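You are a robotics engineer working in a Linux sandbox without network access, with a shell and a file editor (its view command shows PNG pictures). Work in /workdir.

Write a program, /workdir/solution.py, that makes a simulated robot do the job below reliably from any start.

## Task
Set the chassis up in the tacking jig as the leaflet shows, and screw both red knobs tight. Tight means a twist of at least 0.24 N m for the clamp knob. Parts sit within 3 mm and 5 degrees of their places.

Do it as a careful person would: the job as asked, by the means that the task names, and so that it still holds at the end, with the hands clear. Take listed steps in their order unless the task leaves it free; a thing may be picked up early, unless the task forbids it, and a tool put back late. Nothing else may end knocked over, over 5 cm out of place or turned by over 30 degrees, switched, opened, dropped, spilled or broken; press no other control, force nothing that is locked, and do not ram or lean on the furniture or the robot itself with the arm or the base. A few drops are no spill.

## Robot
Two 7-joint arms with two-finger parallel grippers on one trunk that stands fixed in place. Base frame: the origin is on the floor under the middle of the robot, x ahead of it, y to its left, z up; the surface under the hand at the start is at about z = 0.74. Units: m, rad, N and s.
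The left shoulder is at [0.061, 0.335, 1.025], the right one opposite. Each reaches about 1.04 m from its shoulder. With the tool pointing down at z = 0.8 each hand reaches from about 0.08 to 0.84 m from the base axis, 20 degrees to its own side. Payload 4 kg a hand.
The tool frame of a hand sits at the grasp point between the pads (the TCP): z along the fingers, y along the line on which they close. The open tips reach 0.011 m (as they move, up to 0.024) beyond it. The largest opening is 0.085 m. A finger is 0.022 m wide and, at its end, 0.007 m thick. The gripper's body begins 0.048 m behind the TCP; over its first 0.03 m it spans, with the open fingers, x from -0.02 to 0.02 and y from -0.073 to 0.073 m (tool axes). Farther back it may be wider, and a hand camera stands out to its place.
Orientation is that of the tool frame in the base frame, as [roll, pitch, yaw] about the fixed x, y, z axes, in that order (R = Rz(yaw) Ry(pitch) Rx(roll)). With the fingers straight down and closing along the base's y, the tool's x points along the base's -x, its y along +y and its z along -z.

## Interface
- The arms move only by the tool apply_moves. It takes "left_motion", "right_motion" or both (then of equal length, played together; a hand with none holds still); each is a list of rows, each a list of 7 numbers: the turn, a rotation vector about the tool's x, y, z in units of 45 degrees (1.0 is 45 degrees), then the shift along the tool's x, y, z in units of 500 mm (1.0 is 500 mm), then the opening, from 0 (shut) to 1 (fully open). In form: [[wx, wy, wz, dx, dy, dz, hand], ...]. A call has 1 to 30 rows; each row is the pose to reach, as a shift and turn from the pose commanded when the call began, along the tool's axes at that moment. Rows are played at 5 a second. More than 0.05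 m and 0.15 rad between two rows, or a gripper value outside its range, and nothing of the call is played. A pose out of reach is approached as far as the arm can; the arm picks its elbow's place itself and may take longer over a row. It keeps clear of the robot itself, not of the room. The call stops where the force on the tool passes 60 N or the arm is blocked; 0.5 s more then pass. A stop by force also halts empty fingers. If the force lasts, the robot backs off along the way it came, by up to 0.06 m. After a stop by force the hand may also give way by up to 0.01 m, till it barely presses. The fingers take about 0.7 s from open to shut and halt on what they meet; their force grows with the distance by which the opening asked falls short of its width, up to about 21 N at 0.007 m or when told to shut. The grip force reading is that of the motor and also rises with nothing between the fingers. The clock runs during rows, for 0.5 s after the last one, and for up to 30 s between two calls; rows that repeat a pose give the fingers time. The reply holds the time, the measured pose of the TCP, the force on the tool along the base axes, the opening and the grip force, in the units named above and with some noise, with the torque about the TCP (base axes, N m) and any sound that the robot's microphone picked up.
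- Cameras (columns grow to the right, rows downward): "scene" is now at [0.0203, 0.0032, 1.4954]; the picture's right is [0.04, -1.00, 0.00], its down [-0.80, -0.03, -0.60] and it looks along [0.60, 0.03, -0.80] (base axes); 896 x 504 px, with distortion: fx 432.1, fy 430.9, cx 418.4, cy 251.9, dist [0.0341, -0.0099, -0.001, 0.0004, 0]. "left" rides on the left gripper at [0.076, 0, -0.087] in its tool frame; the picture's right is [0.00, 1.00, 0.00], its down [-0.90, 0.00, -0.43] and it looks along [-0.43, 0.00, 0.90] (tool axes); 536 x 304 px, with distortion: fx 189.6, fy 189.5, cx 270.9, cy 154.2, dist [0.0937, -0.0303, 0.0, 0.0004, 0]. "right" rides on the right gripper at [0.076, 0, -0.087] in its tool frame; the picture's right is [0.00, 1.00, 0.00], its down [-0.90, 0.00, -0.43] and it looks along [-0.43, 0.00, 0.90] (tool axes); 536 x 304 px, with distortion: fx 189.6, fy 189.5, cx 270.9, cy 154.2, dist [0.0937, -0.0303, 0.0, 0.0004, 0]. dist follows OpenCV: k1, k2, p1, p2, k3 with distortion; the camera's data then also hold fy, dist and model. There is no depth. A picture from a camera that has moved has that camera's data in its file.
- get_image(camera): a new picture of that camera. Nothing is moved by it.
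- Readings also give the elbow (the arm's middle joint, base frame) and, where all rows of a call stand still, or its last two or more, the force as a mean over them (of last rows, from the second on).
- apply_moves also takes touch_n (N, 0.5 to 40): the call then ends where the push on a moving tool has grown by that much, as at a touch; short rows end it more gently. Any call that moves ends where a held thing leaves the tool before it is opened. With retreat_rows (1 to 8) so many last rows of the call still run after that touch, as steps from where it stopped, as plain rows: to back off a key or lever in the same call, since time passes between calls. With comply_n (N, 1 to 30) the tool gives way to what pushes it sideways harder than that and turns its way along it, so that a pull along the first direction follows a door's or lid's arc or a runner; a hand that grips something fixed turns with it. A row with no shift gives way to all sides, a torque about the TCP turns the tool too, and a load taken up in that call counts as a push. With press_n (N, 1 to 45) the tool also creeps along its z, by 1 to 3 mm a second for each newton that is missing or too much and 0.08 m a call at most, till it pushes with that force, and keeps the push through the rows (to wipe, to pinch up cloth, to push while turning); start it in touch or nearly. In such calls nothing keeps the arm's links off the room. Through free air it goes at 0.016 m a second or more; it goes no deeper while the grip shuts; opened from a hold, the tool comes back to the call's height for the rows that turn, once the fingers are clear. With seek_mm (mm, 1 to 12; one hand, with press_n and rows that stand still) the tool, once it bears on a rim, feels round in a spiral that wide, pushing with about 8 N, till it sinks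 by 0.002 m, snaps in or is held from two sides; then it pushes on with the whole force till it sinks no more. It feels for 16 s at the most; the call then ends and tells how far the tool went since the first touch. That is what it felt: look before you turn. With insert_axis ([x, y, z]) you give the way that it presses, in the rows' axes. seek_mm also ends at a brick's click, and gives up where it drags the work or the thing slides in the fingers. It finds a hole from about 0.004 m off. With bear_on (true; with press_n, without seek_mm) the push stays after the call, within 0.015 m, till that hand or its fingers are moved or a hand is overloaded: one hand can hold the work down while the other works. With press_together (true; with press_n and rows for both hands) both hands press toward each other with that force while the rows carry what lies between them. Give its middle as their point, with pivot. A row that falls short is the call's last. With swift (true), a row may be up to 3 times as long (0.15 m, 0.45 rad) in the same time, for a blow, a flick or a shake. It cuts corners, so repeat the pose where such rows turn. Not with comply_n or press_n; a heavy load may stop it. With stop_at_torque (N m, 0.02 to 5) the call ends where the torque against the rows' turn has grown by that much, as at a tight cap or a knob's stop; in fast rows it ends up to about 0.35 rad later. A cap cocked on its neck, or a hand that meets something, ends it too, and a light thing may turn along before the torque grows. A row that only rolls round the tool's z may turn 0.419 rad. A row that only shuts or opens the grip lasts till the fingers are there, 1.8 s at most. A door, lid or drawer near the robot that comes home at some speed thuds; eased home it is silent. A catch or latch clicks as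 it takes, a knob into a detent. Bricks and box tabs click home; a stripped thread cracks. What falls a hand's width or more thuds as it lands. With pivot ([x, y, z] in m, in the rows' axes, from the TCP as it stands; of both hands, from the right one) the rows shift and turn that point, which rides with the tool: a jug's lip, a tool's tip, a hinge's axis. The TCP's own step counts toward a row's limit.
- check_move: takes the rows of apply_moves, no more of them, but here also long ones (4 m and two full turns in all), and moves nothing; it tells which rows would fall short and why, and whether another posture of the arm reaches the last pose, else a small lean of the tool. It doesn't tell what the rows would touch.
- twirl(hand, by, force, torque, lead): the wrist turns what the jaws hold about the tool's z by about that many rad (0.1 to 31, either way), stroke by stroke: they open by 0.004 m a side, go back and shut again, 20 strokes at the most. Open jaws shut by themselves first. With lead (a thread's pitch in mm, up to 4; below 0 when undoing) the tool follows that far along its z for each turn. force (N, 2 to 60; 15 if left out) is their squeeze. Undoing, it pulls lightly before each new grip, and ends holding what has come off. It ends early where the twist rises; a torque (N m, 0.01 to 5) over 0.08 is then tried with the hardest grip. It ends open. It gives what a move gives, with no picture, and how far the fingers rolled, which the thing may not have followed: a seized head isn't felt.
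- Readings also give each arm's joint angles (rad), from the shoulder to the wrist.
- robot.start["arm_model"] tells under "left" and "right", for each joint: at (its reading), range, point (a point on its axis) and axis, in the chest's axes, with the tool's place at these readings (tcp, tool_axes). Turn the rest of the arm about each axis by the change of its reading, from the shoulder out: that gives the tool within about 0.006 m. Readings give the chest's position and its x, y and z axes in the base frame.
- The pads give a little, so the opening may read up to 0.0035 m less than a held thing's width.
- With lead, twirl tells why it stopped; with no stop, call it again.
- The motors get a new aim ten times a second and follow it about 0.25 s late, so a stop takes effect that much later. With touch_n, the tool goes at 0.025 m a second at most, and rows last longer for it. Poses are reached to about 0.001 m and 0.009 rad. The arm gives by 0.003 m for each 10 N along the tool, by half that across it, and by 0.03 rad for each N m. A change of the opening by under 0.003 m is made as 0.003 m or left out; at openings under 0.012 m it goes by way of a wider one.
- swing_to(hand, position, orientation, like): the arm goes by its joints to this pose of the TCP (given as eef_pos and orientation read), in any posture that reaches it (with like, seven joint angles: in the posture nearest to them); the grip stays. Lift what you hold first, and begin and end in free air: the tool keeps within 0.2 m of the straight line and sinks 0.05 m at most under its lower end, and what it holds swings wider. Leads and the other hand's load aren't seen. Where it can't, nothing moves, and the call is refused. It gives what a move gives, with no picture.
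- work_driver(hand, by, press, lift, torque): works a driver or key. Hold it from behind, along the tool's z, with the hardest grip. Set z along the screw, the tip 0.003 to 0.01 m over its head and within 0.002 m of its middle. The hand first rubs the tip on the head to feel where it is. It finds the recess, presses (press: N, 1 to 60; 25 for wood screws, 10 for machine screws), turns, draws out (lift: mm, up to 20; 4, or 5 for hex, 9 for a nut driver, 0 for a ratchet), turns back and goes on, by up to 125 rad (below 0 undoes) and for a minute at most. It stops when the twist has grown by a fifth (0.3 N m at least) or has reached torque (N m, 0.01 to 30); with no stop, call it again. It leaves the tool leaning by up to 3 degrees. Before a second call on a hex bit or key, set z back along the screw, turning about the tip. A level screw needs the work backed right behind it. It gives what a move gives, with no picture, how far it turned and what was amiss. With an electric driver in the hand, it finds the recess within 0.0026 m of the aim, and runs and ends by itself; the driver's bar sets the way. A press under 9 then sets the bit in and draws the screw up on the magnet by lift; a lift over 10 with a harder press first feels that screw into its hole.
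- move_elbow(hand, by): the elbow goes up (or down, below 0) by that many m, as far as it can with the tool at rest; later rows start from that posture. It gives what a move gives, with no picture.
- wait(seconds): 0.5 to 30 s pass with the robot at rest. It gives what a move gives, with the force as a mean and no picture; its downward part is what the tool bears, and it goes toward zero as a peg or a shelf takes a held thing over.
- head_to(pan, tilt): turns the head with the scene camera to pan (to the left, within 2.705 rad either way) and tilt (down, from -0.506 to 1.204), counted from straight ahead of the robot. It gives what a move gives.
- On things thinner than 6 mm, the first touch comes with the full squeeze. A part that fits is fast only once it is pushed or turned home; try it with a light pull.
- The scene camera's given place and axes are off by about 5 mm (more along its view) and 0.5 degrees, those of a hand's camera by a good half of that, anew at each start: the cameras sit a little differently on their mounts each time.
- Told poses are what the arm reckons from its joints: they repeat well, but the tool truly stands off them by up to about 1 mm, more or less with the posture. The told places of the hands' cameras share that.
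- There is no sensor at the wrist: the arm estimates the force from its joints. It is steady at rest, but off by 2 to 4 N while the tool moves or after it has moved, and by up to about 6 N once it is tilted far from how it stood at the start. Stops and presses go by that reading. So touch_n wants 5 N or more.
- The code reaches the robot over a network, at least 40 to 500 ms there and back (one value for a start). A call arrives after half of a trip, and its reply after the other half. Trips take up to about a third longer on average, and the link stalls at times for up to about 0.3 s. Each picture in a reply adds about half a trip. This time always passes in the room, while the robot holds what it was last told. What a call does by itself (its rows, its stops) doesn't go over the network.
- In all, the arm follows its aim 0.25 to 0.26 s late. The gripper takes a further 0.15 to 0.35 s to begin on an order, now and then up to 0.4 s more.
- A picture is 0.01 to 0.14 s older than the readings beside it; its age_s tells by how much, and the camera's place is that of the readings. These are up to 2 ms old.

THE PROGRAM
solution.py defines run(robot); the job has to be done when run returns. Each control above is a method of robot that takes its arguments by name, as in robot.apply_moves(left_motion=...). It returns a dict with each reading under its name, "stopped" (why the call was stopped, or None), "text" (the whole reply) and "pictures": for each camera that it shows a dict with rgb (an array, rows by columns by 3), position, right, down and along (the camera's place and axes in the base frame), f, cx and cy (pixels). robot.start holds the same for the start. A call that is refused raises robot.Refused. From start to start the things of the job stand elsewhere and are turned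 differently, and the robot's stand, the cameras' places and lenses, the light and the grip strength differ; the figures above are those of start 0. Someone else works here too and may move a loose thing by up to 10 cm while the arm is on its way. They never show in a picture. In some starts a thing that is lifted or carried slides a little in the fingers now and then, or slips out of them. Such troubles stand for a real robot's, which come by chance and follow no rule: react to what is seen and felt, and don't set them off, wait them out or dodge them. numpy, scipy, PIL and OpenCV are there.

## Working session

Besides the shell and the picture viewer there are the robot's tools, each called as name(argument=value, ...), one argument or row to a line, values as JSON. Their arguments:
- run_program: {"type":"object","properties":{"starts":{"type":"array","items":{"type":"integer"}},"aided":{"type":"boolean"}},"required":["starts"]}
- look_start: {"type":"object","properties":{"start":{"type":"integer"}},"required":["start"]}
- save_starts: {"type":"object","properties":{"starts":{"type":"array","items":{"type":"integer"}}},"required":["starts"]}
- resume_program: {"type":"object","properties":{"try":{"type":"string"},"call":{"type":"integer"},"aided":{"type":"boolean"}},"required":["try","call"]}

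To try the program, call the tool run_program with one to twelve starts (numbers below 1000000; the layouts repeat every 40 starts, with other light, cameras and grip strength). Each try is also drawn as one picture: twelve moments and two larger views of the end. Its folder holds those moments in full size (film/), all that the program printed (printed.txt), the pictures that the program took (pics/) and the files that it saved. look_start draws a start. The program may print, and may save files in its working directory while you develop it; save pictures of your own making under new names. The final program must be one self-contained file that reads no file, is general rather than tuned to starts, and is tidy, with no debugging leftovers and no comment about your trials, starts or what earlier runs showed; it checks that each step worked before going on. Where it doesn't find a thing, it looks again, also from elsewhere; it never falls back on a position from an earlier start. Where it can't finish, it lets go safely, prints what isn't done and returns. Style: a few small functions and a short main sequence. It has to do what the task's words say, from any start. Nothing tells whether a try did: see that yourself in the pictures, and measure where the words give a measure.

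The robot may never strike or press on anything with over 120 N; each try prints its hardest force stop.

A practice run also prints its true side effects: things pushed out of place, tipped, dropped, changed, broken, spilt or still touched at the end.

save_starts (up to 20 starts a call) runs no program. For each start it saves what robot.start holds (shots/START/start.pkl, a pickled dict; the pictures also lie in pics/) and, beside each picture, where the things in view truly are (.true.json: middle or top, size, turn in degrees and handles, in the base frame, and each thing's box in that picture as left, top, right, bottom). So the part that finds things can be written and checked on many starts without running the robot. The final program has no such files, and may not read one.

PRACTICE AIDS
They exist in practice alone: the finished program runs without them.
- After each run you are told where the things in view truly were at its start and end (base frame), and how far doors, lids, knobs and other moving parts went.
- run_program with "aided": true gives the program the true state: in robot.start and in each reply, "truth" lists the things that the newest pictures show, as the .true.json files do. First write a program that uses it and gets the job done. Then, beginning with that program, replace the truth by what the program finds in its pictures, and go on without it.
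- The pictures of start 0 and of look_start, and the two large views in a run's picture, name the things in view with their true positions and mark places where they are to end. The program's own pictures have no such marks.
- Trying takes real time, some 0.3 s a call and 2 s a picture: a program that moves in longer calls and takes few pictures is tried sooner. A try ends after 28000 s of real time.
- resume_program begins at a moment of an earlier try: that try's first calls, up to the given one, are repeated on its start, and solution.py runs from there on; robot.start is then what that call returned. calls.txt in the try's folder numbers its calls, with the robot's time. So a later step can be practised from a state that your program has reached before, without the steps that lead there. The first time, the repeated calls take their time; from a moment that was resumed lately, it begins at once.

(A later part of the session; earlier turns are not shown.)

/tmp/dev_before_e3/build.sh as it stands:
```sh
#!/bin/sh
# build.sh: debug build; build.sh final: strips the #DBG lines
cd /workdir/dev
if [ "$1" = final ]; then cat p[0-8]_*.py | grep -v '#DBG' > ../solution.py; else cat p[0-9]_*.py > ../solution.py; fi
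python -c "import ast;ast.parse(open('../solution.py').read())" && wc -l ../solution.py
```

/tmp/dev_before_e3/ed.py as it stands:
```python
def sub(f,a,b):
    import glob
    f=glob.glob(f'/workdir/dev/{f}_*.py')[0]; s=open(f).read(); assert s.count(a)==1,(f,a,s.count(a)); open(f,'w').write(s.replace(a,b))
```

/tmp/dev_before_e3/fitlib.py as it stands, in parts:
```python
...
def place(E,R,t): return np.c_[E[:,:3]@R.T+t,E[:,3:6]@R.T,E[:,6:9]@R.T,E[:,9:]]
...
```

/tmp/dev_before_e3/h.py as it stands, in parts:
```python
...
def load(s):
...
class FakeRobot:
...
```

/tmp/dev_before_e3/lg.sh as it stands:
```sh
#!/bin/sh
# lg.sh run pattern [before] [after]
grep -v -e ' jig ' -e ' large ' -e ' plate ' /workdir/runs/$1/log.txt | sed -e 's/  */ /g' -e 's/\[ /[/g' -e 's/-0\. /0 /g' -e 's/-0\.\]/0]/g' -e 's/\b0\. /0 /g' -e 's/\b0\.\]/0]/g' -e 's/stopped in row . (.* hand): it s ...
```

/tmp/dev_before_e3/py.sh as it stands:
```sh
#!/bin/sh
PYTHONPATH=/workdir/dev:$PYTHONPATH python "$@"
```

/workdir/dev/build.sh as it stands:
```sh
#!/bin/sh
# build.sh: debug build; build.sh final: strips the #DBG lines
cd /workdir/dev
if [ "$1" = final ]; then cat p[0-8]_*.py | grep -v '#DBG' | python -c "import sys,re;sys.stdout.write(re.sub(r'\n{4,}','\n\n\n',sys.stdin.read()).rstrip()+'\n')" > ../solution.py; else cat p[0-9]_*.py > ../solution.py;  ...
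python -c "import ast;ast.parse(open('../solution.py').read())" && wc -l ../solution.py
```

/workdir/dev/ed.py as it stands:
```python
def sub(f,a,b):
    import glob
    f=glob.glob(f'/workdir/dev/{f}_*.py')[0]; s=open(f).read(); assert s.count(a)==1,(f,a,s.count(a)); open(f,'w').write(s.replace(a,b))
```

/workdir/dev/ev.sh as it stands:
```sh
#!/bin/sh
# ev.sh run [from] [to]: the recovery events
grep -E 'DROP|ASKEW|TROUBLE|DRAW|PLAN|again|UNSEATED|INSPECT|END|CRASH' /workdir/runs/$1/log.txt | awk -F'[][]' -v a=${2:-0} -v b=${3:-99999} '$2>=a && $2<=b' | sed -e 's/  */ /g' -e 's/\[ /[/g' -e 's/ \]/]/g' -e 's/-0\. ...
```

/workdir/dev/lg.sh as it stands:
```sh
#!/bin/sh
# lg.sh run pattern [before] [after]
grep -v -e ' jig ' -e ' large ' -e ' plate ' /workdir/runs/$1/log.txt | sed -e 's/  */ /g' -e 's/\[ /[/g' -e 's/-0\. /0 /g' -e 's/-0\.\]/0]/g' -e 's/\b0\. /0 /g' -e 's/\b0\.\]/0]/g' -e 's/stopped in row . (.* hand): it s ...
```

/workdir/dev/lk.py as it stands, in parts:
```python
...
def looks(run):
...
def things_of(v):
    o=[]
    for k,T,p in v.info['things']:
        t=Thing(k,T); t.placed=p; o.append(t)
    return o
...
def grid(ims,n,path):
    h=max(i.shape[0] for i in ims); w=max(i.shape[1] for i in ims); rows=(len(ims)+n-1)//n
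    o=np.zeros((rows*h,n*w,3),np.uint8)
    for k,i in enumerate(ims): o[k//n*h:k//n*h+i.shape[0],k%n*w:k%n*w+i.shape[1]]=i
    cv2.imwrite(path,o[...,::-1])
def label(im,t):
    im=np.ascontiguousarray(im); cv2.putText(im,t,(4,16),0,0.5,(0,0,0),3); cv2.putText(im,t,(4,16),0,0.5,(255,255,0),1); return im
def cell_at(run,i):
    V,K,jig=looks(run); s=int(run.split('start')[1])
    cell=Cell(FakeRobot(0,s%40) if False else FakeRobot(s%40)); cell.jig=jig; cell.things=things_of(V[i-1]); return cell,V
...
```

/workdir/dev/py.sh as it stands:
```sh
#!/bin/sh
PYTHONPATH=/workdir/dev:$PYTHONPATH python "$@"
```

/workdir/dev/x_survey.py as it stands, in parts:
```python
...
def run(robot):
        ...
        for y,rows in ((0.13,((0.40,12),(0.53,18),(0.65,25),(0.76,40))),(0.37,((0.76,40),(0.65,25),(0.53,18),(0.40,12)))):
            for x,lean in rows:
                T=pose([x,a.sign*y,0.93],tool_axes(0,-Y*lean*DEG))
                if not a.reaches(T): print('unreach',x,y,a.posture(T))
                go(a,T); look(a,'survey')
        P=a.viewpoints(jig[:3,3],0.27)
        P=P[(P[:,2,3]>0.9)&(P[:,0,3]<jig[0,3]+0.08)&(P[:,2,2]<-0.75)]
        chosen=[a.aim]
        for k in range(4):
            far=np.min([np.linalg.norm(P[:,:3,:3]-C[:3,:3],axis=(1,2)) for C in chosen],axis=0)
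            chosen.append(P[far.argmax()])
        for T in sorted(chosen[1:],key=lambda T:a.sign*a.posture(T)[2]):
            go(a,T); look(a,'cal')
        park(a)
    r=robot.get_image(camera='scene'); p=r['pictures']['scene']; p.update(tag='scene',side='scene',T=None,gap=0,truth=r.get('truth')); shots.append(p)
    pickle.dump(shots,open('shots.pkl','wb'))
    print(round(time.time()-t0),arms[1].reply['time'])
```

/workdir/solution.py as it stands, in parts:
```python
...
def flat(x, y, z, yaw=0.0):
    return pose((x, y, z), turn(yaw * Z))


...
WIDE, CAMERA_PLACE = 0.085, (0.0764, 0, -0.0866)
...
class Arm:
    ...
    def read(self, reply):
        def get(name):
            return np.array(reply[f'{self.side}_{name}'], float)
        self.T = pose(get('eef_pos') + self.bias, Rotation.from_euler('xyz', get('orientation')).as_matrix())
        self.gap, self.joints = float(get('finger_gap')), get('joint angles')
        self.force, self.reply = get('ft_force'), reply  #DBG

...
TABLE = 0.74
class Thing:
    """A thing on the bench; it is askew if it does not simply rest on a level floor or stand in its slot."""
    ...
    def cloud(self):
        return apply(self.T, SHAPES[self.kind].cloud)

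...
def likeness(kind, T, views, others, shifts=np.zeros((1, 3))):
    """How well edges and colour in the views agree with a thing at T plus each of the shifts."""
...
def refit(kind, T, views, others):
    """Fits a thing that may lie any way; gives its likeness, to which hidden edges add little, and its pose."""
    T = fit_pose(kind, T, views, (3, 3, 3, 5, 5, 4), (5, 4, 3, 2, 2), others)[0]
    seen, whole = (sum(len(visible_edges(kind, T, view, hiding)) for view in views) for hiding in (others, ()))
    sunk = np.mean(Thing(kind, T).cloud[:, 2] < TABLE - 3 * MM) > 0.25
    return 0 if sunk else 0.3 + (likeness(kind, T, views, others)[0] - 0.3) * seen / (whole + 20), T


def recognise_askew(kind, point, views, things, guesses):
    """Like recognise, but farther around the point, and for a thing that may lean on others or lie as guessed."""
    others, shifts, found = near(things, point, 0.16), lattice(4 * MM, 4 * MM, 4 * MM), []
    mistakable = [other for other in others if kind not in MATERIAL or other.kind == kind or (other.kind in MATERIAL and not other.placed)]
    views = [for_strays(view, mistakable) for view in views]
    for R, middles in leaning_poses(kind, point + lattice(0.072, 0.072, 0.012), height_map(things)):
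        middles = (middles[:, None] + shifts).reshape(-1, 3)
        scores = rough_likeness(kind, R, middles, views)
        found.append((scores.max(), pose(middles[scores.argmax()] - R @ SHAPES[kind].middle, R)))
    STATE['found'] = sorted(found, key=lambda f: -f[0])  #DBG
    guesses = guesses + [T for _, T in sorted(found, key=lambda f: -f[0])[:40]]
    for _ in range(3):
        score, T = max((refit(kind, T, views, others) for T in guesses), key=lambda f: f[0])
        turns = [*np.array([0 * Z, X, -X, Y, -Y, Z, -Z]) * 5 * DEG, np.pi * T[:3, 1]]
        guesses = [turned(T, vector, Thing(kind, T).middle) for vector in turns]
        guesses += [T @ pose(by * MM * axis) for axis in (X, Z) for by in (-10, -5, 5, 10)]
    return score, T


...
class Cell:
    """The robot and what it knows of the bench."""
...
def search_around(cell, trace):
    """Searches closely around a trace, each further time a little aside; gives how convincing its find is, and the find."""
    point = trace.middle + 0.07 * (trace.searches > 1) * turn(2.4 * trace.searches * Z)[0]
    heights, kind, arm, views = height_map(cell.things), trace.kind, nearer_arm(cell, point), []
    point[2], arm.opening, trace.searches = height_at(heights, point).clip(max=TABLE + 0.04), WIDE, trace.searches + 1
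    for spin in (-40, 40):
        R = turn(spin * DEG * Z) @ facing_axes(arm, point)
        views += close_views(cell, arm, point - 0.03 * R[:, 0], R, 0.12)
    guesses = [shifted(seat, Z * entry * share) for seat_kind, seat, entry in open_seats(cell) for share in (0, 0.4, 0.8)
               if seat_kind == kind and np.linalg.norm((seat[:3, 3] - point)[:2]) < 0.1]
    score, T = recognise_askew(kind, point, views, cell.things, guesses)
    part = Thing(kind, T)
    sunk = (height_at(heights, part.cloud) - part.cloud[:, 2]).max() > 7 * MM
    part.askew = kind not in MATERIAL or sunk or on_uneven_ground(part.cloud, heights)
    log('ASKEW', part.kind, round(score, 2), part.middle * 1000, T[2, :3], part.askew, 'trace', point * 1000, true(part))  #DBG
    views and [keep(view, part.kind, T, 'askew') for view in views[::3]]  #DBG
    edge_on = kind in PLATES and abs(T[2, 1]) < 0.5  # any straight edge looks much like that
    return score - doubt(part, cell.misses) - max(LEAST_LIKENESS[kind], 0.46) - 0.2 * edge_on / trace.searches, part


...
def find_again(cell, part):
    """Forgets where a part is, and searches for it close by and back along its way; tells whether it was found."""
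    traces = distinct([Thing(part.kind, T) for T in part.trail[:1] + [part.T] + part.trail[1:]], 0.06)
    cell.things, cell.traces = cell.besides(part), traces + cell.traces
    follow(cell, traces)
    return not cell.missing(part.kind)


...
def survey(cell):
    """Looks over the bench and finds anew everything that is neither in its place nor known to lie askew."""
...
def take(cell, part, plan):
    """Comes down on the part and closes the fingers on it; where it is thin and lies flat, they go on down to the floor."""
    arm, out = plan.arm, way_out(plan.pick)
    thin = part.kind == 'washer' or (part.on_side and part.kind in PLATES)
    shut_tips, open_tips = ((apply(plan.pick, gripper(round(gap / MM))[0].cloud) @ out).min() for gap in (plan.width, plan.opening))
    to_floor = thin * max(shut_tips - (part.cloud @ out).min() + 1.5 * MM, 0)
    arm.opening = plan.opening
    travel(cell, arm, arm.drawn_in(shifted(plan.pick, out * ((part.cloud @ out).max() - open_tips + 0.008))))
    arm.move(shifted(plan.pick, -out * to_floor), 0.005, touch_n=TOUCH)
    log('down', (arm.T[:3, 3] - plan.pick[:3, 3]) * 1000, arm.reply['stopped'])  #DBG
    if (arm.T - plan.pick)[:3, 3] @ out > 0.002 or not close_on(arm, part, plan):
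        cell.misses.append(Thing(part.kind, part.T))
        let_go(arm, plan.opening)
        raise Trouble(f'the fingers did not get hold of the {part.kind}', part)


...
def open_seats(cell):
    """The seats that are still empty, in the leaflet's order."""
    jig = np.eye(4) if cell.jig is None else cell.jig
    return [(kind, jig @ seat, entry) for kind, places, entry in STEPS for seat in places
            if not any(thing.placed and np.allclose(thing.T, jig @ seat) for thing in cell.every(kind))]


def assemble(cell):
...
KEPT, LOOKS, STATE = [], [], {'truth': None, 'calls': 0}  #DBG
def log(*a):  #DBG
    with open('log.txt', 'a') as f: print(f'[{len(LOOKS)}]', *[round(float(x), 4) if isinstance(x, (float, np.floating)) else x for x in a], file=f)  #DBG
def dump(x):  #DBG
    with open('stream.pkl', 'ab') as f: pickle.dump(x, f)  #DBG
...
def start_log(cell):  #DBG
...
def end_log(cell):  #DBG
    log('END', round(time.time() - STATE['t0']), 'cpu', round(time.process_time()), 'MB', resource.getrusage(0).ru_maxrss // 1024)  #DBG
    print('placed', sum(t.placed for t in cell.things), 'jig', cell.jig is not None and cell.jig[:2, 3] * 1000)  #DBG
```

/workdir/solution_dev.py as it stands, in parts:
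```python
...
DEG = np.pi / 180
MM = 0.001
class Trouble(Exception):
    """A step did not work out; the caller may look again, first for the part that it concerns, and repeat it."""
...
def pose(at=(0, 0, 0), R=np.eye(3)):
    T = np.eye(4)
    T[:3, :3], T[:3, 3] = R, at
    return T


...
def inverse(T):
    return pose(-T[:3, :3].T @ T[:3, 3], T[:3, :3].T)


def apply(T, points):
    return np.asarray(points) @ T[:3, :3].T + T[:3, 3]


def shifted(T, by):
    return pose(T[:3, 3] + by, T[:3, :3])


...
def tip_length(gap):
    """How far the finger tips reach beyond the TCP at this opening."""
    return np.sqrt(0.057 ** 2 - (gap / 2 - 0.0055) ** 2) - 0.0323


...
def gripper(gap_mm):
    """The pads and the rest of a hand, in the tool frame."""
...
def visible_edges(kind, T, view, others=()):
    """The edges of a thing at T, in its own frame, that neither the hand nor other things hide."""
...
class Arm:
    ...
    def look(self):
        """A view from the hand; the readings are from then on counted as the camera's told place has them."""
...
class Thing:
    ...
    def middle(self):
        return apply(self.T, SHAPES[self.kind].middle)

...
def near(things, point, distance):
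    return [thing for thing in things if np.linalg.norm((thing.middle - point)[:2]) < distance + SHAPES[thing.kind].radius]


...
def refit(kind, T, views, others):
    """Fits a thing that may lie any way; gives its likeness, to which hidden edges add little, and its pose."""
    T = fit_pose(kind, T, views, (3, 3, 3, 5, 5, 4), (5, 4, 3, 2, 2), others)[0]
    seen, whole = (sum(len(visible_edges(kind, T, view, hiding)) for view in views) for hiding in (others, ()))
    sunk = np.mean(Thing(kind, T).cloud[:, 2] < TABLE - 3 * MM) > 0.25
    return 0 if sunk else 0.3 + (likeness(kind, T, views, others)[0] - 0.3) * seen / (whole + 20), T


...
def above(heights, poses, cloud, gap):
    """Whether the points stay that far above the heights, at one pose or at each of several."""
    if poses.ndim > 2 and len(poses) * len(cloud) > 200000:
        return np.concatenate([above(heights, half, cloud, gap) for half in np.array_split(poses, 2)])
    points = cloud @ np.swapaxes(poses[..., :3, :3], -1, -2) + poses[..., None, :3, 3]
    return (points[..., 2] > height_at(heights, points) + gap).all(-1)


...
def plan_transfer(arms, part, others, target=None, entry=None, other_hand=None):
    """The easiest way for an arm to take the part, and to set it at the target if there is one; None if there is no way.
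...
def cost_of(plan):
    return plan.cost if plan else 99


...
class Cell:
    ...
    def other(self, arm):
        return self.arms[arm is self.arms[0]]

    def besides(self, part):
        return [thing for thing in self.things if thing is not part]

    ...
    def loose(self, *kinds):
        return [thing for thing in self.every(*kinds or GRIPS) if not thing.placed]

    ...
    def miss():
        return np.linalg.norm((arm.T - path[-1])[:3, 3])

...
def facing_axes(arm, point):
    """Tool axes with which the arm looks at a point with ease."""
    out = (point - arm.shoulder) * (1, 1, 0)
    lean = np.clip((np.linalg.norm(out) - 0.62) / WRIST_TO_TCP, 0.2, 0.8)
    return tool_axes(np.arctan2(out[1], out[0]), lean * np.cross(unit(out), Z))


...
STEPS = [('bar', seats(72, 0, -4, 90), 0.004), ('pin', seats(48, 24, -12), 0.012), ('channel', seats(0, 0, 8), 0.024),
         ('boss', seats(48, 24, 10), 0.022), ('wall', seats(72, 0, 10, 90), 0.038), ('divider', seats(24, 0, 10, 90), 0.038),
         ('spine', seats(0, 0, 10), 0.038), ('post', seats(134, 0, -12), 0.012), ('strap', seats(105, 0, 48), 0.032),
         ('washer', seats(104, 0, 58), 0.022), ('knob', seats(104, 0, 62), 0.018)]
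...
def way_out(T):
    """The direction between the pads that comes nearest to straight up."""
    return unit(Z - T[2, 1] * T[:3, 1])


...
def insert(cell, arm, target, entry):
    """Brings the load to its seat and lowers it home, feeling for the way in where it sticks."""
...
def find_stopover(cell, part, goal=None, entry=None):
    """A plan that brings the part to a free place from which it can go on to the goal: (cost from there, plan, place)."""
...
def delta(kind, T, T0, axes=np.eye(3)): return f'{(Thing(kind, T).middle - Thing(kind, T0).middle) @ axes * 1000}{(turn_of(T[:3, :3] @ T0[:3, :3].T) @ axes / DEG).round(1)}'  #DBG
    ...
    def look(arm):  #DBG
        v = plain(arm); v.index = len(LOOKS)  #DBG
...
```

```bash
cd /workdir/dev; cat > /tmp/e.py <<'E'
import sys; sys.path.insert(0,'/workdir/dev')
from ed import sub
sub('p8', '''    """Finds the part closely from where the hand will come down on it; the ends of a lying one are told apart from above."""''',
 '''    """Finds the part closely from where the hand will come down on it, and also from above if it lies or leans."""''')
sub('p8', '''    from_above = facing_axes(arm, part.middle)
    views = (look(from_above) if part.lying else []) + look(plan.pick[:3, :3]) or look(from_above)
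''', '''    from_above, fallen = facing_axes(arm, part.middle), part.lying or (part.askew and cell.other(arm).load is not part)
    views = (look(from_above) if fallen else []) + look(plan.pick[:3, :3]) or look(from_above)
''')
sub('p8', '''    if not cell.loose(kind):
        raise Trouble(f'no {kind} was found')
''', '''    if not cell.loose(kind):
        cell.misses = [miss for miss in cell.misses if miss.kind != kind]  # one of them may have been the part after all
        raise Trouble(f'no {kind} was found')
''')
E
python /tmp/e.py; ./build.sh; cat h.py | head -30; cat > t49.py <<'E'
from lk import *
cell,V=cell_at('036_start95',83)
part=[t for t in cell.things if t.kind=='wall' and not t.placed][0]; part.askew=True
others=near(cell.besides(part),part.middle,0.08)
print(part.middle*1000,[o.kind for o in others])
for ids in ([83,84],[73,74],[73,74,83,84],[71,72,83,84],[85,86,83,84],[87,88,83,84],[75,76,83,84],[77,78,83,84]):
    vs=[V[i-1] for i in ids]
    s,T=refit('wall',part.T,vs,others)
    print(ids,[v.info['side'] for v in vs],round(s,2),delta('wall',T,part.T),[(len(visible_edges('wall',T,v,others)),len(visible_edges('wall',T,v))) for v in vs])
for arm in cell.arms:
    goal=[g for k,g,e in [(k,cell.jig@s,e) for k,ps,e in STEPS for s in ps] if k=='wall'][1]
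    p=plan_transfer([arm],part,cell.besides(part),goal,0.038)
    print(arm.side,p and (round(p.cost,2),(inverse(p.start)@p.pick)[:3,3]*1000,p.pick[:3,2],p.opening))
E
./py.sh t49.py
```

```text
2020 ../solution.py
import pickle,json,time,sys,glob,os
sys.path.insert(0,'/workdir/dev')
from show import sheet
exec(compile(''.join(open(f).read() for f in sorted(glob.glob('/workdir/dev/p[0-9]_*.py'))),'/workdir/solution_dev.py','exec'))
open('/workdir/solution_dev.py','w').write(''.join(open(f).read() for f in sorted(glob.glob('/workdir/dev/p[0-9]_*.py'))))
np.set_printoptions(precision=3,suppress=True,linewidth=170)
NAMES={'chassis channel':'channel','spine plate':'spine','vented end wall':'wall','arched divider':'divider','copper backing bar':'bar','locating pin':'pin','weld boss':'boss','heel post':'post','clamp strap':'strap','thick washer':'washer','clamp knob':'knob'}
STARTS=[0,5,7,9,10,15,18,22,24,25,26,38,39]
def load(s):
    f=[f for f in sorted(glob.glob(f'/workdir/runs/01[0-2]_start{s}/shots.pkl'))][-1]
    S=pickle.load(open(f,'rb')); mounts={k:np.zeros(6) for k in ('left','right','scene')}
    V=[]; truth=[]
    for p in S:
        v=View(p,mounts[p['side']],p['T'],p['gap']); v.side=p['side']; v.tag=p['tag']; V.append(v)
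        for t in p['truth'] or []:
            k=NAMES.get(t['name'],t['name'])
            if not any(u['kind']==k and np.allclose(u['centre'],t['centre'],atol=0.004) for u in truth): truth.append(dict(t,kind=k))
    return V,truth
def overlay(v,P,scale=4,margin=10,size=None):
    u=v.project(P); lo=np.maximum(u.min(0)-margin,0).astype(int); hi=np.minimum(u.max(0)+margin,v.size).astype(int)
    if size: scale=size/max(hi-lo)
    im=cv2.resize(v.rgb[lo[1]:hi[1],lo[0]:hi[0]].astype(np.uint8),None,fx=scale,fy=scale,interpolation=cv2.INTER_CUBIC)
    for p in (u-lo+.5)*scale-.5: cv2.circle(im,(int(p[0]*16),int(p[1]*16)),14,(255,0,255),-1,cv2.LINE_AA,4)
    return im
def loadcal(s):
    V,truth=load(s); out,m=pickle.load(open(f'/tmp/cal{s}.pkl','rb'))
    for v in V: v.mount[:]=m[v.side]
    return V,truth,out
def rect(v,o,ex,ey,w,h,res=0.001,step=0.05):
    a=np.arange(-w/2,w/2,res); b=np.arange(-h/2,h/2,res); A,B=np.meshgrid(a,b)
[647.753 140.85  775.65 ] ['jig', 'leaflet', 'channel', 'wall', 'bar', 'boss', 'pin']
[83, 84] ['right', 'right'] 0.41 [ 0.444  1.666 -4.935][1.8 5.4 3.1] [(24, 52), (20, 52)]
[73, 74] ['left', 'left'] 0.68 [ 0.06  -0.034  0.167][-0.  -0.6 -0. ] [(164, 172), (187, 192)]
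[73, 74, 83, 84] ['left', 'left', 'right', 'right'] 0.59 [ 0.175 -0.783  0.053][ 2.5  0.6 -0.1] [(156, 172), (182, 192), (21, 52), (18, 52)]
[71, 72, 83, 84] ['left', 'left', 'right', 'right'] 0.62 [-0.077 -0.157 -0.755][ 0.3  2.1 -0.4] [(107, 120), (182, 192), (23, 52), (18, 52)]
[85, 86, 83, 84] ['left', 'left', 'right', 'right'] 0.57 [-0.025 -0.152 -1.589][-0.1  1.8 -0.1] [(177, 192), (179, 192), (21, 52), (19, 52)]
[87, 88, 83, 84] ['left', 'left', 'right', 'right'] 0.55 [-0.075 -0.149 -1.844][-0.1  1.2 -0.1] [(24, 47), (176, 192), (22, 52), (18, 52)]
[75, 76, 83, 84] ['left', 'left', 'right', 'right'] 0.44 [ 1.22  -1.115 -1.73 ][2.1 0.4 2.3] [(27, 52), (24, 52), (26, 52), (25, 52)]
[77, 78, 83, 84] ['left', 'left', 'right', 'right'] 0.36 [-0.247 -1.68  -0.544][1.8 5.  4.8] [(12, 26), (24, 44), (33, 52), (31, 52)]
left None
right None
```

save_starts(
  starts=[95],
)

```text
shots/95: start.pkl, pics/000_scene.true.json, pics/000_right.true.json, pics/000_left.true.json
```

```bash
cd /workdir/dev; cat > t50.py <<'E'
from lk import *
V,K,jig=looks('036_start95')
last={}
for i in range(70): last[V[i].info['side']]=V[i].info
st=dict(things=V[70].info['things'],mount={s:l['mount'] for s,l in last.items()})
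pickle.dump(st,open('/workdir/dev/st95.pkl','wb')); print([(k,p) for k,T,p in st['things']])
E
./py.sh t50.py; cat > x_resume.py <<'E'


def run(robot):
    st = pickle.load(open('/workdir/dev/st95.pkl', 'rb')); now = robot.start
    class Proxy:
        start = pickle.load(open('/workdir/shots/95/start.pkl', 'rb'))
        def __getattr__(s, k): return getattr(robot, k)
    cell = Cell(Proxy()); start_log(cell)
    for arm in cell.arms:
        arm.read(now); arm.aim, arm.opening = arm.T.copy(), min(arm.gap, WIDE); arm.mount[:] = st['mount'][arm.side]
        arm.parked = arm.side == 'right'
    for k, T, p in st['things']:
        t = Thing(k, T); t.placed = p; cell.things.append(t)
    cell.jig = cell.things[0].T; cell.rack_pulled = True
    lost = Thing('wall', flat(0.621, 0.063, 0.82)); lost.trail = [flat(0.627, 0.173, 0.82), flat(0.631, 0.29, 0.82)]; cell.things.append(lost)
    del STEPS[6:]
    for k in range(5):
        try:
            if not (lost and find_again(cell, lost)): survey(cell)
            assemble(cell); break
        except Trouble as trouble:
            print('Looking again:', trouble); lost = trouble.part; log('TROUBLE', trouble)
    print([k for k, _, _ in open_seats(cell)]); end_log(cell)
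E
./build.sh; cat x_resume.py >> ../solution.py
```

```text
[('jig', False), ('leaflet', False), ('bin', False), ('rack', False), ('block', False), ('channel', True), ('wall', True), ('divider', False), ('divider', False), ('spine', False), ('washer', False), ('washer', False), ('bar', True), ('bar', True), ('strap', False), ('strap', False), ('knob', False), ('knob', False), ('boss', True), ('boss', True), ('post', False), ('post', False), ('pin', True), ('pin', True)]
2020 ../solution.py
```

resume_program(
  try="036_start95",
  call=256,
)

```text
start 95: the program ran to its end; ended at 1867 s after 404 calls; force stops 0; side effects: none; picture: runs/038_start95/film.png
truly, at the start (base frame, m): chassis channel middle [0.368, 0.248, 0.76], turned -31.0 degrees; spine plate middle [0.718, 0.344, 0.767], turned -93.0 degrees; vented end wall middle [0.637, 0.405, 0.767], turned -3.0 degrees; arched divider middle [0.633, 0.329, 0.767], turned -3.0 degrees; arched divider middle [0.631, 0.291, 0.767], turned -3.0 degrees; vented end wall middle [0.635, 0.367, 0.767], turned -3.0 degrees; copper backing bar middle [0.547, -0.225, 0.746], turned 124.0 degrees; locating pin middle [0.568, -0.415, 0.762], turned 66.0 degrees; weld boss middle [0.763, -0.318, 0.766], turned 105.0 degrees; heel post middle [0.581, -0.461, 0.775], turned 129.0 degrees; clamp strap middle [0.54, -0.343, 0.745], turned 38.0 degrees; thick washer middle [0.678, -0.252, 0.768], turned -84.0 degrees; copper backing bar middle [0.438, -0.026, 0.746], turned -7.0 degrees; locating pin middle [0.382, -0.415, 0.762], turned 112.0 degrees; weld boss middle [0.468, -0.227, 0.748], turned -98.0 degrees; heel post middle [0.716, -0.406, 0.775], turned -129.0 degrees
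truly, at the end (base frame, m): chassis channel middle [0.62, 0.049, 0.788], turned -91.0 degrees; spine plate middle [0.718, 0.344, 0.767], turned -93.0 degrees; vented end wall middle [0.621, 0.121, 0.789], turned -1.0 degrees; arched divider middle [0.633, 0.329, 0.767], turned -3.0 degrees; arched divider middle [0.631, 0.291, 0.767], turned -3.0 degrees; vented end wall middle [0.662, 0.139, 0.777], turned -2.0 degrees; copper backing bar middle [0.62, -0.022, 0.762], turned 90.0 degrees; weld boss middle [0.644, 0.001, 0.778], turned 118.0 degrees; heel post middle [0.581, -0.461, 0.775], turned 129.0 degrees; clamp strap middle [0.54, -0.343, 0.745], turned 38.0 degrees; thick washer middle [0.678, -0.252, 0.768], turned -84.0 degrees; copper backing bar middle [0.62, 0.122, 0.762], turned 90.0 degrees; heel post middle [0.716, -0.406, 0.775], turned -129.0 degrees; clamp strap middle [0.873, -0.383, 0.745], turned -156.0 degrees; thick washer middle [0.684, -0.304, 0.768], turned -84.0 degrees; clamp knob middle [0.466, 0.083, 0.75], turned 92.0 degrees
Looking again: the wall had too little room around it
Looking again: no wall was found
Looking again: no wall was found
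Looking again: no wall was found
Looking again: no wall was found
['wall', 'divider', 'divider']
placed 8 jig [619.24  49.71]
```

```bash
cd /workdir/dev; ./build.sh final; W=200 ./ev.sh 038_start95 | head -40; ./lg.sh 038_start95 'DRAW' 3 4
```

```text
1948 ../solution.py
[4] ASKEW wall 0.61 [647.59 140.84 775.6] [-0.01 0.61 0.79] True tr [627. 173. 759.72] 
[8] ASKEW wall 0.52 [659.98 141.01 788.73] [0.4 0.42 -0.81] True tr [621. 63. 769.72] 
[12] ASKEW wall 0.43 [616.5 223.14 771.37] [-0.81 0.49 -0.33] True tr [631. 290. 758.] 
[12] DRAW wall [647.59 140.84 775.6] [40. 0 0] -168.4533
[12] TROUBLE the wall had too little room around it
[16] ASKEW wall 0.63 [660.89 138.62 777.33] [-0.01 0.46 0.89] True tr [687.59 140.84 759.72] 
[36] ASKEW wall 0.41 [633.18 232.63 786.66] [-0.78 0.44 -0.45] True tr [664. 309. 758.] 
[40] ASKEW wall 0.62 [660.98 138.69 777.54] [0 0.46 0.89] True tr [687.59 140.84 759.72] 
[44] ASKEW wall 0.64 [661.12 138.85 777.05] [0 0.46 0.89] True tr [627. 173. 759.72] 
[60] TROUBLE no wall was found
[80] ASKEW wall 0.37 [591.33 216.63 771.16] [-0.67 0.61 0.42] True tr [667.07 310.66 758.] 
[84] ASKEW wall 0.35 [553.43 232.57 782.05] [0.84 0.53 0.13] True tr [599.93 316.34 758.] 
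[88] ASKEW wall 0.64 [660.97 138.02 777.03] [-0.01 0.42 0.91] True tr [621. 63. 769.72] 
[104] TROUBLE no wall was found
[124] ASKEW wall 0.41 [617.41 237.7 797.32] [-0.77 0.54 -0.35] True tr [664. 309. 758.] 
[128] ASKEW wall 0.39 [553.57 229.96 780.8] [0.9 0.41 0.16] True tr [599.93 316.34 758.] 
[132] ASKEW wall 0.5 [601.65 215.72 759.8] [0.07 0.18 -0.98] True tr [631. 290. 758.] 
[148] TROUBLE no wall was found
[168] ASKEW wall 0.41 [593.55 232.41 781.83] [-0.8 0.56 -0.18] True tr [664. 315. 758.] 
[172] ASKEW wall 0.32 [566.34 308.92 749.87] [-0.19 0.06 -0.98] True tr [606.05 386.08 758.] 
[176] ASKEW wall 0.6 [661.22 138.79 777.56] [0 0.46 0.89] True tr [693.72 210.57 740.] 
[192] TROUBLE no wall was found
[192] END 2186 cpu 1249 MB 305
[4] ASKEW wall 0.61 [647.59 140.84 775.6 ] [-0.01 0.61 0.79] True trace [627. 173. 759.72] 
[8] ASKEW wall 0.52 [659.98 141.01 788.73] [0.4 0.42 -0.81] True trace [621. 63. 769.72] 
[12] ASKEW wall 0.43 [616.5 223.14 771.37] [-0.81 0.49 -0.33] True trace [631. 290. 758.] 
[12] DRAW wall [647.59 140.84 775.6 ] [40. 0 0] -168.4533
[12] redrive left [0.5 -5.8 -4.05] [0.04 1.14 -0.78 0.86 0.71 1.35 -0.09]
[12] TROUBLE the wall had too little room around it
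[16] ASKEW wall 0.63 [660.89 138.62 777.33] [-0.01 0.46 0.89] True trace [687.59 140.84 759.72] 
[32] flat wall 0.37 [0.68 0.31 0.76]
```

```bash
cd /workdir/dev; cat > t51.py <<'E'
import re,glob
for f in sorted(glob.glob('/workdir/runs/0[23]*/log.txt')):
    for l in open(f):
        m=re.match(r'\[(\d+)\] ASKEW (wall|divider|spine) ([\d.]+) \[([^\]]*)\] \[([^\]]*)\](.*)',l)
        if m:
            s=float(m[3]); t=[float(x) for x in m[5].split()]
            if s>0.55 and 0.28<abs(t[1])<0.52: print(f.split('/')[3],m[1],m[2],s,[round(float(x)) for x in m[4].split()],t,m[6][m[6].find('TRUE'):] if 'TRUE' in m[6] else '')
E
python t51.py; cat > t52.py <<'E'
from lk import *
V,K,jig=looks('038_start95')
cell=Cell(FakeRobot(15)); cell.jig=jig; cell.things=things_of(V[20])
cell.things=things_of(V[0])
for idx in (4,16,40,88):
    T=[T for i,k,T,tag in K if tag=='askew' and i+1==idx][0]
    part=Thing('wall',T,True); cell.things=things_of(V[0])+[part]
    goal=[g for k,g,e in open_seats(cell) if k=='wall'][0]
    t0=time.time()
    p=plan_transfer(cell.arms,part,cell.besides(part),goal,0.038); q=plan_transfer(cell.arms,part,cell.besides(part))
    s=q and find_stopover(cell,part,goal,0.038)
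    print(idx,part.middle*1000,'seat',cost_of(p),'take',cost_of(q),q and (q.arm.side,(inverse(q.start)@q.pick)[:3,3]*1000,q.pick[:3,2]),'stop',s and s[1].cost,round(time.time()-t0))
E
timeout 200 ./py.sh t52.py
```

```text
020_start10 720 wall 0.56 [633, 298, 778] [0.64, 0.46, -0.62] TRUE [ 69.6  43.9 -19. ] t90
020_start10 808 wall 0.59 [627, 327, 783] [0.67, 0.42, -0.6] TRUE [ 76.2  15.2 -23.8] t90
020_start25 128 wall 0.56 [496, -3, 768] [-0.01, 0.31, -0.95] TRUE [119.1 119.5   3.4] t90
020_start25 150 wall 0.57 [494, -5, 766] [-0.0, 0.36, -0.93] TRUE [120.6 120.8   4.7] t90
020_start25 190 wall 0.57 [464, 30, 767] [0.0, 0.35, -0.94] TRUE [150.5  85.6   4.2] t90
020_start25 238 wall 0.6 [455, -128, 769] [-0.0, 0.33, -0.94] TRUE [160.2 243.5   2.4] t90
035_start107 92 divider 0.63 [658, 58, 796] [-0.0, 0.35, -0.94] 
038_start95 16 wall 0.63 [661, 139, 777] [-0.01, 0.46, 0.89] 
038_start95 40 wall 0.62 [661, 139, 778] [-0.0, 0.46, 0.89] 
038_start95 44 wall 0.64 [661, 139, 777] [0.0, 0.46, 0.89] 
038_start95 88 wall 0.64 [661, 138, 777] [-0.01, 0.42, 0.91] 
038_start95 176 wall 0.6 [661, 139, 778] [-0.0, 0.46, 0.89] 
4 [647.594 140.84  775.604] seat 99 take 99 None stop None 7
16 [660.889 138.623 777.335] seat 9.17573819812288 take 9.14445639396162 ('right', array([29.711, -0.   , 55.462]), array([-0.058,  0.461, -0.886])) stop 9.77915113373701 27
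40 [660.982 138.686 777.538] seat 9.170414473058978 take 9.139132668897718 ('right', array([29.711,  0.   , 55.462]), array([-0.057,  0.459, -0.887])) stop 9.773827408673107 28
88 [660.971 138.015 777.031] seat 10.441269534863569 take 10.43190638038152 ('right', array([32.   ,  0.   , 52.522]), array([ 0.01 ,  0.415, -0.91 ])) stop 11.0605026299465 29
```

```bash
cd /workdir/dev; cat > /tmp/e.py <<'E'
import sys; sys.path.insert(0,'/workdir/dev')
from ed import sub
sub('p7', "abs(T[2, 1]) < 0.5  # any", "abs(T[2, 1]) < 0.4  # any")
s=open('/workdir/dev/x_resume.py').read()
s=s.replace("flat(0.621, 0.063, 0.82)); lost.trail = [flat(0.627, 0.173, 0.82), flat(0.631, 0.29, 0.82)]","flat(0.627, 0.173, 0.82))")
s=s.replace("del STEPS[6:]","del STEPS[5:]").replace("range(5)","range(3)").replace("find_again(cell, lost)): survey(cell)","find_again(cell, lost)) or time.time() - STATE['t0'] > 420: break")
open('/workdir/dev/x_resume.py','w').write(s)
E
python /tmp/e.py; ./build.sh; cat x_resume.py >> ../solution.py; tail -12 ../solution.py
```

```text
2020 ../solution.py
    for k, T, p in st['things']:
        t = Thing(k, T); t.placed = p; cell.things.append(t)
    cell.jig = cell.things[0].T; cell.rack_pulled = True
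    lost = Thing('wall', flat(0.627, 0.173, 0.82)); cell.things.append(lost)
    del STEPS[5:]
    for k in range(3):
        try:
            if not (lost and find_again(cell, lost)) or time.time() - STATE['t0'] > 420: break
            assemble(cell); break
        except Trouble as trouble:
            print('Looking again:', trouble); lost = trouble.part; log('TROUBLE', trouble)
    print([k for k, _, _ in open_seats(cell)]); end_log(cell)
```

resume_program(
  try="036_start95",
  call=256,
)

```text
start 95: the program ran to its end; ended at 859 s after 101 calls; force stops 0; side effects: none; picture: runs/039_start95/film.png
truly, at the start (base frame, m): chassis channel middle [0.368, 0.248, 0.76], turned -31.0 degrees; spine plate middle [0.718, 0.344, 0.767], turned -93.0 degrees; vented end wall middle [0.637, 0.405, 0.767], turned -3.0 degrees; arched divider middle [0.633, 0.329, 0.767], turned -3.0 degrees; arched divider middle [0.631, 0.291, 0.767], turned -3.0 degrees; vented end wall middle [0.635, 0.367, 0.767], turned -3.0 degrees; copper backing bar middle [0.547, -0.225, 0.746], turned 124.0 degrees; locating pin middle [0.568, -0.415, 0.762], turned 66.0 degrees; weld boss middle [0.763, -0.318, 0.766], turned 105.0 degrees; heel post middle [0.581, -0.461, 0.775], turned 129.0 degrees; clamp strap middle [0.54, -0.343, 0.745], turned 38.0 degrees; thick washer middle [0.678, -0.252, 0.768], turned -84.0 degrees; copper backing bar middle [0.438, -0.026, 0.746], turned -7.0 degrees; locating pin middle [0.382, -0.415, 0.762], turned 112.0 degrees; weld boss middle [0.468, -0.227, 0.748], turned -98.0 degrees; heel post middle [0.716, -0.406, 0.775], turned -129.0 degrees
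truly, at the end (base frame, m): chassis channel middle [0.62, 0.05, 0.788], turned -90.0 degrees; spine plate middle [0.718, 0.344, 0.767], turned -93.0 degrees; vented end wall middle [0.62, 0.121, 0.789], turned 0.0 degrees; arched divider middle [0.633, 0.329, 0.767], turned -3.0 degrees; arched divider middle [0.631, 0.291, 0.767], turned -3.0 degrees; vented end wall middle [0.481, 0.127, 0.741], turned 170.0 degrees; copper backing bar middle [0.62, -0.022, 0.762], turned 90.0 degrees; weld boss middle [0.644, 0.002, 0.778], turned 120.0 degrees; heel post middle [0.581, -0.461, 0.775], turned 129.0 degrees; clamp strap middle [0.54, -0.343, 0.745], turned 38.0 degrees; thick washer middle [0.678, -0.252, 0.768], turned -84.0 degrees; copper backing bar middle [0.62, 0.122, 0.762], turned 90.0 degrees; heel post middle [0.716, -0.406, 0.775], turned -129.0 degrees; clamp strap middle [0.873, -0.383, 0.745], turned -156.0 degrees; thick washer middle [0.684, -0.304, 0.768], turned -84.0 degrees; clamp knob middle [0.472, 0.071, 0.75], turned 87.0 degrees
Looking again: the wall had too little room around it
Looking again: the wall slipped out of the fingers
Looking again: the fingers did not get hold of the wall
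['wall']
placed 8 jig [619.24  49.71]
```

```bash
cd /workdir/dev; ./build.sh final; W=230 ./lg.sh 039_start95 . | head -50
```

```text
1948 ../solution.py
[4] ASKEW wall 0.61 [647.77 140.79 775.58] [0 0.61 0.79] True trace [627. 173. 759.72] 
[8] again wall 0.58 [0.79 -1.41 -0.75] tilt 38 4 
[8] PLAN wall right 13.69 lean [-3.01 -3.28] head 9 [36. 0 25.] swing 0 from [0.65 0.14 0.77] to [0.44 -0.04 0.74] stop 636.6
[8] down [-0.33 0.33 0.29] None
[8] gap 0.002 [1.4 0.5 2.1]
[8] lower [-0.01 -0.29 -2.31] [-0.1 -0.06 0.02] [0.3 0.1 1.3] False
[11] again wall 0.88 [4.22 -4.91 -1.19] tilt 89 3 
[11] DRAW wall [438.22 -40.91 739.81] [-40. 0 0] 44.0
[11] redrive right [-3.1 -1.4 -3.25] [0.41 0.74 -0.45 1.84 0.49 0.68 -0.61]
[11] TROUBLE the wall had too little room around it
[15] ASKEW wall 0.92 [399.81 -39.08 740.79] [0 1. -0.01] True trace [398.22 -40.91 740. ] 
[19] again wall 0.9 [0.05 0.01 -0.22] tilt 89 4 
[19] PLAN wall right 2.75 lean [-34.97 -21.63] head 35 [2.01 7.31 19. ] swing 0 from [0.4 -0.04 0.74] to [0.45 0 0.89] stop 726.0
[19] down [0.18 -0.21 -3.37] None
[19] gap 0.0378 [-0.1 -0.1 7.8]
[19] TROUBLE the wall slipped out of the fingers
[23] ASKEW wall 0.9 [467.86 -40.96 740.35] [-0.01 1. 0.01] True trace [413.89 -23.83 740. ] 
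[23] redrive left [2.26 -0.6 1.18] [0.34 0.67 -0.79 1.82 0.78 0.75 -0.8 ]
[27] again wall 0.89 [-0.87 1.12 1.14] tilt 90 4 
[27] PLAN wall left 2.76 lean [-35.07 -21.63] head 162 [-2.01 7.31 19. ] swing 0 from [0.47 -0.04 0.74] to [0.45 0 0.89] stop 805.6
[27] down [0.04 0.39 -3.16] None
[27] gap 0.0374 [1. -2.3 1.4]
[28] hold 1.0 [-0.2 0.24 -0.12][-0.1 -0.3 0 ] 0.0374 
[30] again wall 0.63 [1.35 3.66 -5.4 ] tilt 40 2 
[30] PLAN wall right 7.96 lean [16.05 22.5 ] head -14 [-20. 0 13.] swing 0 from [0.45 -0.01 0.9 ] to [0.62 -0.02 0.77] seat 835.5
[30] down [0.97 -17.97 20.92] stopped in row 5 (right hand): the force on the tool changed by as much as was asked (hand on the other arm); the commanded pose now lies on the row's line, as far along as the tool got
[30] TROUBLE the fingers did not get hold of the wall
[30] END 353 cpu 147 MB 219
```

```bash
cd /workdir/dev; grep -h -E '^\[[0-9]+\] down .*other arm' ../runs/0[23]*/log.txt | wc -l; grep -h -A2 -E 'PLAN (wall|divider|spine) (left|right).*from \[ ?0.4[456] +-?0\.0?[01]? +0\.(9|89)' ../runs/0[23]*/log.txt | sed -e 's/  */ /g' | cut -c1-150 | grep -v '^--' | tail -45; cat > t53.py <<'E'
from lk import *
ims=[]
for run,ids in (('039_start95',(28,29,30)),('035_start107',(167,168,169))):
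    V,K,jig=looks(run)
    for i in ids:
        v=V[i-1]; print(run,i,v.info['side'],v.tool[:3,3]*1000,v.tool[:3,0],v.tool[:3,2],v.info['reply'][v.info['side']+'_joint angles'])
        ims.append(label(v.rgb.astype(np.uint8),f'{run} {i}'))
grid(ims,3,'/workdir/v/a.png')
E
./py.sh t53.py
```

```text
1
[85] PLAN wall left 4.14 lean [-17.06 -22.5 ] head -15 [-8. -0. 19.] swing 0 from [0.45 0.01 0.91] to [0.62 0.02 0.77] seat 696.7
[85] down [-0.22 -0.75 0.25] None
[85] gap 0.0022 [-1.4 0. 1.7]
[169] PLAN divider right 8.02 lean [16.47 22.5 ] head -15 [-20. -0. 13.] swing 0 from [ 0.45 -0.01 0.9 ] to [0.62 0.02 0.77] seat 1368.8
[169] down [-0.15 -0.12 -0.58] None
[169] gap 0.002 [-2.3 0.5 2. ]
[30] PLAN wall right 7.96 lean [16.05 22.5 ] head -14 [-20. 0. 13.] swing 0 from [ 0.45 -0.01 0.9 ] to [ 0.62 -0.02 0.77] seat 835.5
[30] down [ 0.97 -17.97 20.92] stopped in row 5 (right hand): the force on the tool changed by as much as was asked (hand on the other arm); the comma
[30] TROUBLE the fingers did not get hold of the wall
039_start95 28 left [461.111   8.593 921.058] [ 0.818 -0.443 -0.367] [-0.575 -0.626 -0.527] [-0.175, 1.134, -0.88, 1.241, -0.19, 1.346, -0.086]
039_start95 29 right [ 377.013 -125.298  960.31 ] [ 0.966 -0.169  0.193] [ 0.257  0.62  -0.742] [-1.0, 0.417, -1.333, 2.356, -0.67, 0.283, 0.295]
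039_start95 30 right [421.169 -77.667 987.1  ] [ 0.966 -0.17   0.194] [ 0.257  0.62  -0.742] [-0.707, 0.367, -1.15, 2.175, -0.592, 0.349, 0.086]
035_start107 167 left [460.85    8.029 921.098] [ 0.819 -0.437 -0.371] [-0.573 -0.629 -0.525] [-0.272, 1.33, -1.295, 1.241, 0.211, 1.337, -0.389]
035_start107 168 right [ 378.373 -127.542  958.712] [ 0.968 -0.154  0.199] [ 0.251  0.618 -0.745] [-1.031, 0.592, -1.499, 2.347, 0.178, 0.23, -0.539]
035_start107 169 right [422.187 -78.43  987.211] [ 0.967 -0.157  0.2  ] [ 0.254  0.622 -0.74 ] [-0.81, 0.545, -1.398, 2.171, 0.129, 0.293, -0.597]
```

View /workdir/v/a.png

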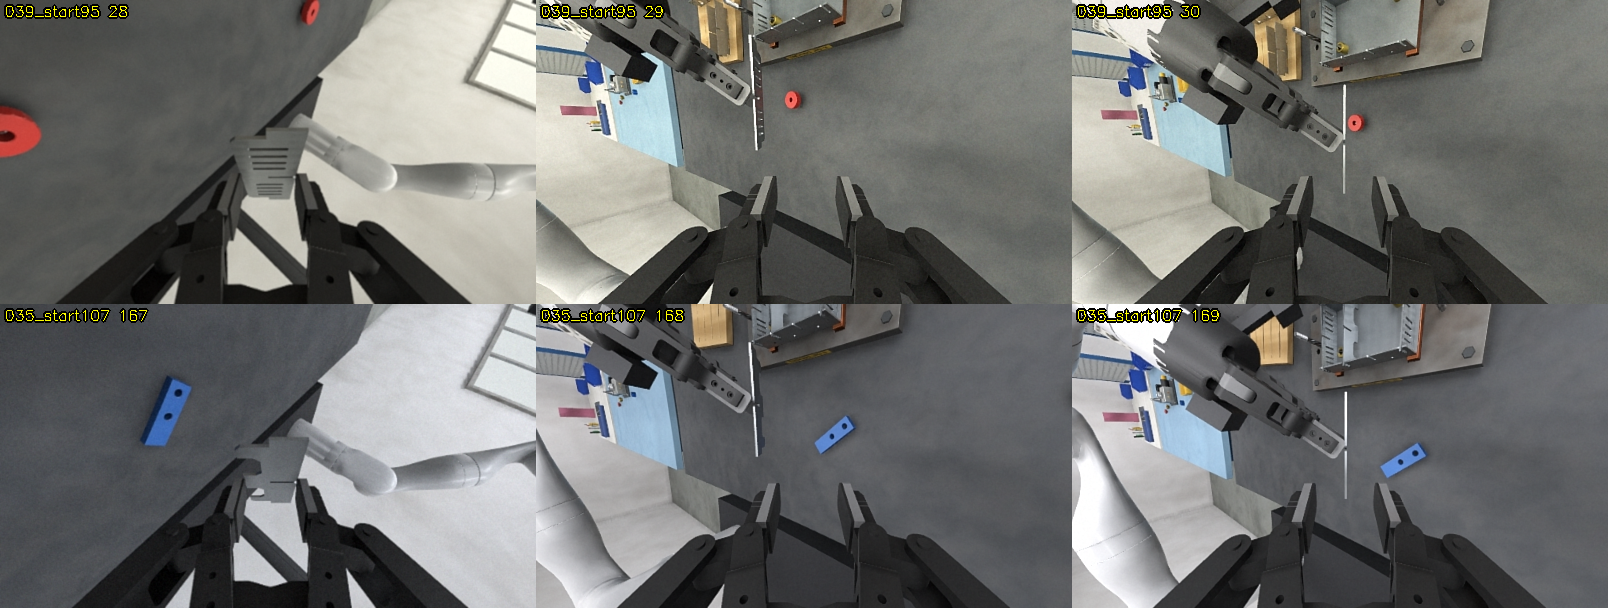

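```bash
cd /workdir/dev; cat > t54.py <<'E'
from lk import *
for run,g,t,kind in (('039_start95',28,30,'wall'),('035_start107',167,169,'divider')):
    V,K,jig=looks(run); cell=Cell(FakeRobot(15)); cell.jig=jig; cell.things=things_of(V[t-1])
    plate=[p for p in cell.loose(kind) if p.middle[2]>0.85][0]; plate.askew=True
    plate.T=[T for i,k,T,tag in K if tag=='again' and i+1==t][0]
    goal=[s for k,s,e in open_seats(cell) if k==kind][0]
    hand=apply(V[g-1].tool,np.vstack([s.cloud for s in gripper(49)]))
    true_hand=apply(V[g-1].tool,np.vstack([s.cloud for s in gripper(38)]))
    for depths in ([0],[0,.012,.024],[0,.01,.02,.03]):
        way=np.vstack([hand-d*way_out(plate.T) for d in depths]); t0=time.time()
        p=plan_transfer([cell.arms[1]],plate,cell.besides(plate),goal,0.038,way)
        if not p: print(run,depths,None); continue
        mine=np.vstack([s.cloud for s in gripper(round(p.opening/MM))]); tr=KDTree(true_hand)
        print(run,depths,round(p.cost,2),(inverse(p.start)@p.pick@pose(Z*tip_length(p.width)))[:3,3]*1000,'pitch',np.arcsin(p.place[2,0])/DEG,[round(tr.query(apply(shifted(p.pick,d*way_out(p.pick)),mine))[0].min()*1000,1) for d in np.arange(0,.05,.007)],round(time.time()-t0,1))
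E
timeout 200 ./py.sh t54.py | sed 's/np.float64//g'
```

```text
039_start95 [0] 7.96 [-20.   0.  13.] pitch 22.5 [(7.7), (5.0), (3.0), (1.9), (1.6), (1.6), (5.1), (10.6)] 6.2
039_start95 [0, 0.012, 0.024] None
039_start95 [0, 0.01, 0.02, 0.03] None
035_start107 [0] 8.01 [-20.  -0.  13.] pitch 22.5 [(6.3), (3.3), (1.4), (0.7), (1.7), (4.7), (9.6), (15.7)] 5.8
035_start107 [0, 0.012, 0.024] None
035_start107 [0, 0.01, 0.02, 0.03] None
```

```bash
cd /workdir/dev; cat > /tmp/e.py <<'E'
import sys; sys.path.insert(0,'/workdir/dev')
from ed import sub
sub('p8', '''    arm, out = plan.arm, way_out(plan.pick)
''', '''    arm = plan.arm
    out = -plan.pick[:3, 2] if cell.other(arm).load is part else way_out(plan.pick)  # that keeps clear of the other hand
''')
sub('p4', '''    sunk = np.mean(Thing(kind, T).cloud[:, 2] < TABLE - 3 * MM) > 0.25
    return 0 if sunk else 0.3 + (likeness(kind, T, views, others)[0] - 0.3) * seen / (whole + 20), T
''', '''    depths = TABLE - Thing(kind, T).cloud[:, 2]
    score = 0 if np.mean(depths > 3 * MM) > 0.25 else 0.3 + (likeness(kind, T, views, others)[0] - 0.3) * seen / (whole + 20)
    return score, shifted(T, Z * np.clip(depths.max(), 0, 2 * MM))
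''')
s=open('/workdir/dev/x_resume.py').read()
s=s.replace("range(3)","range(4)").replace("> 420","> 400")
open('/workdir/dev/x_resume.py','w').write(s)
E
python /tmp/e.py; ./build.sh; cat x_resume.py >> ../solution.py
```

```text
2022 ../solution.py
```

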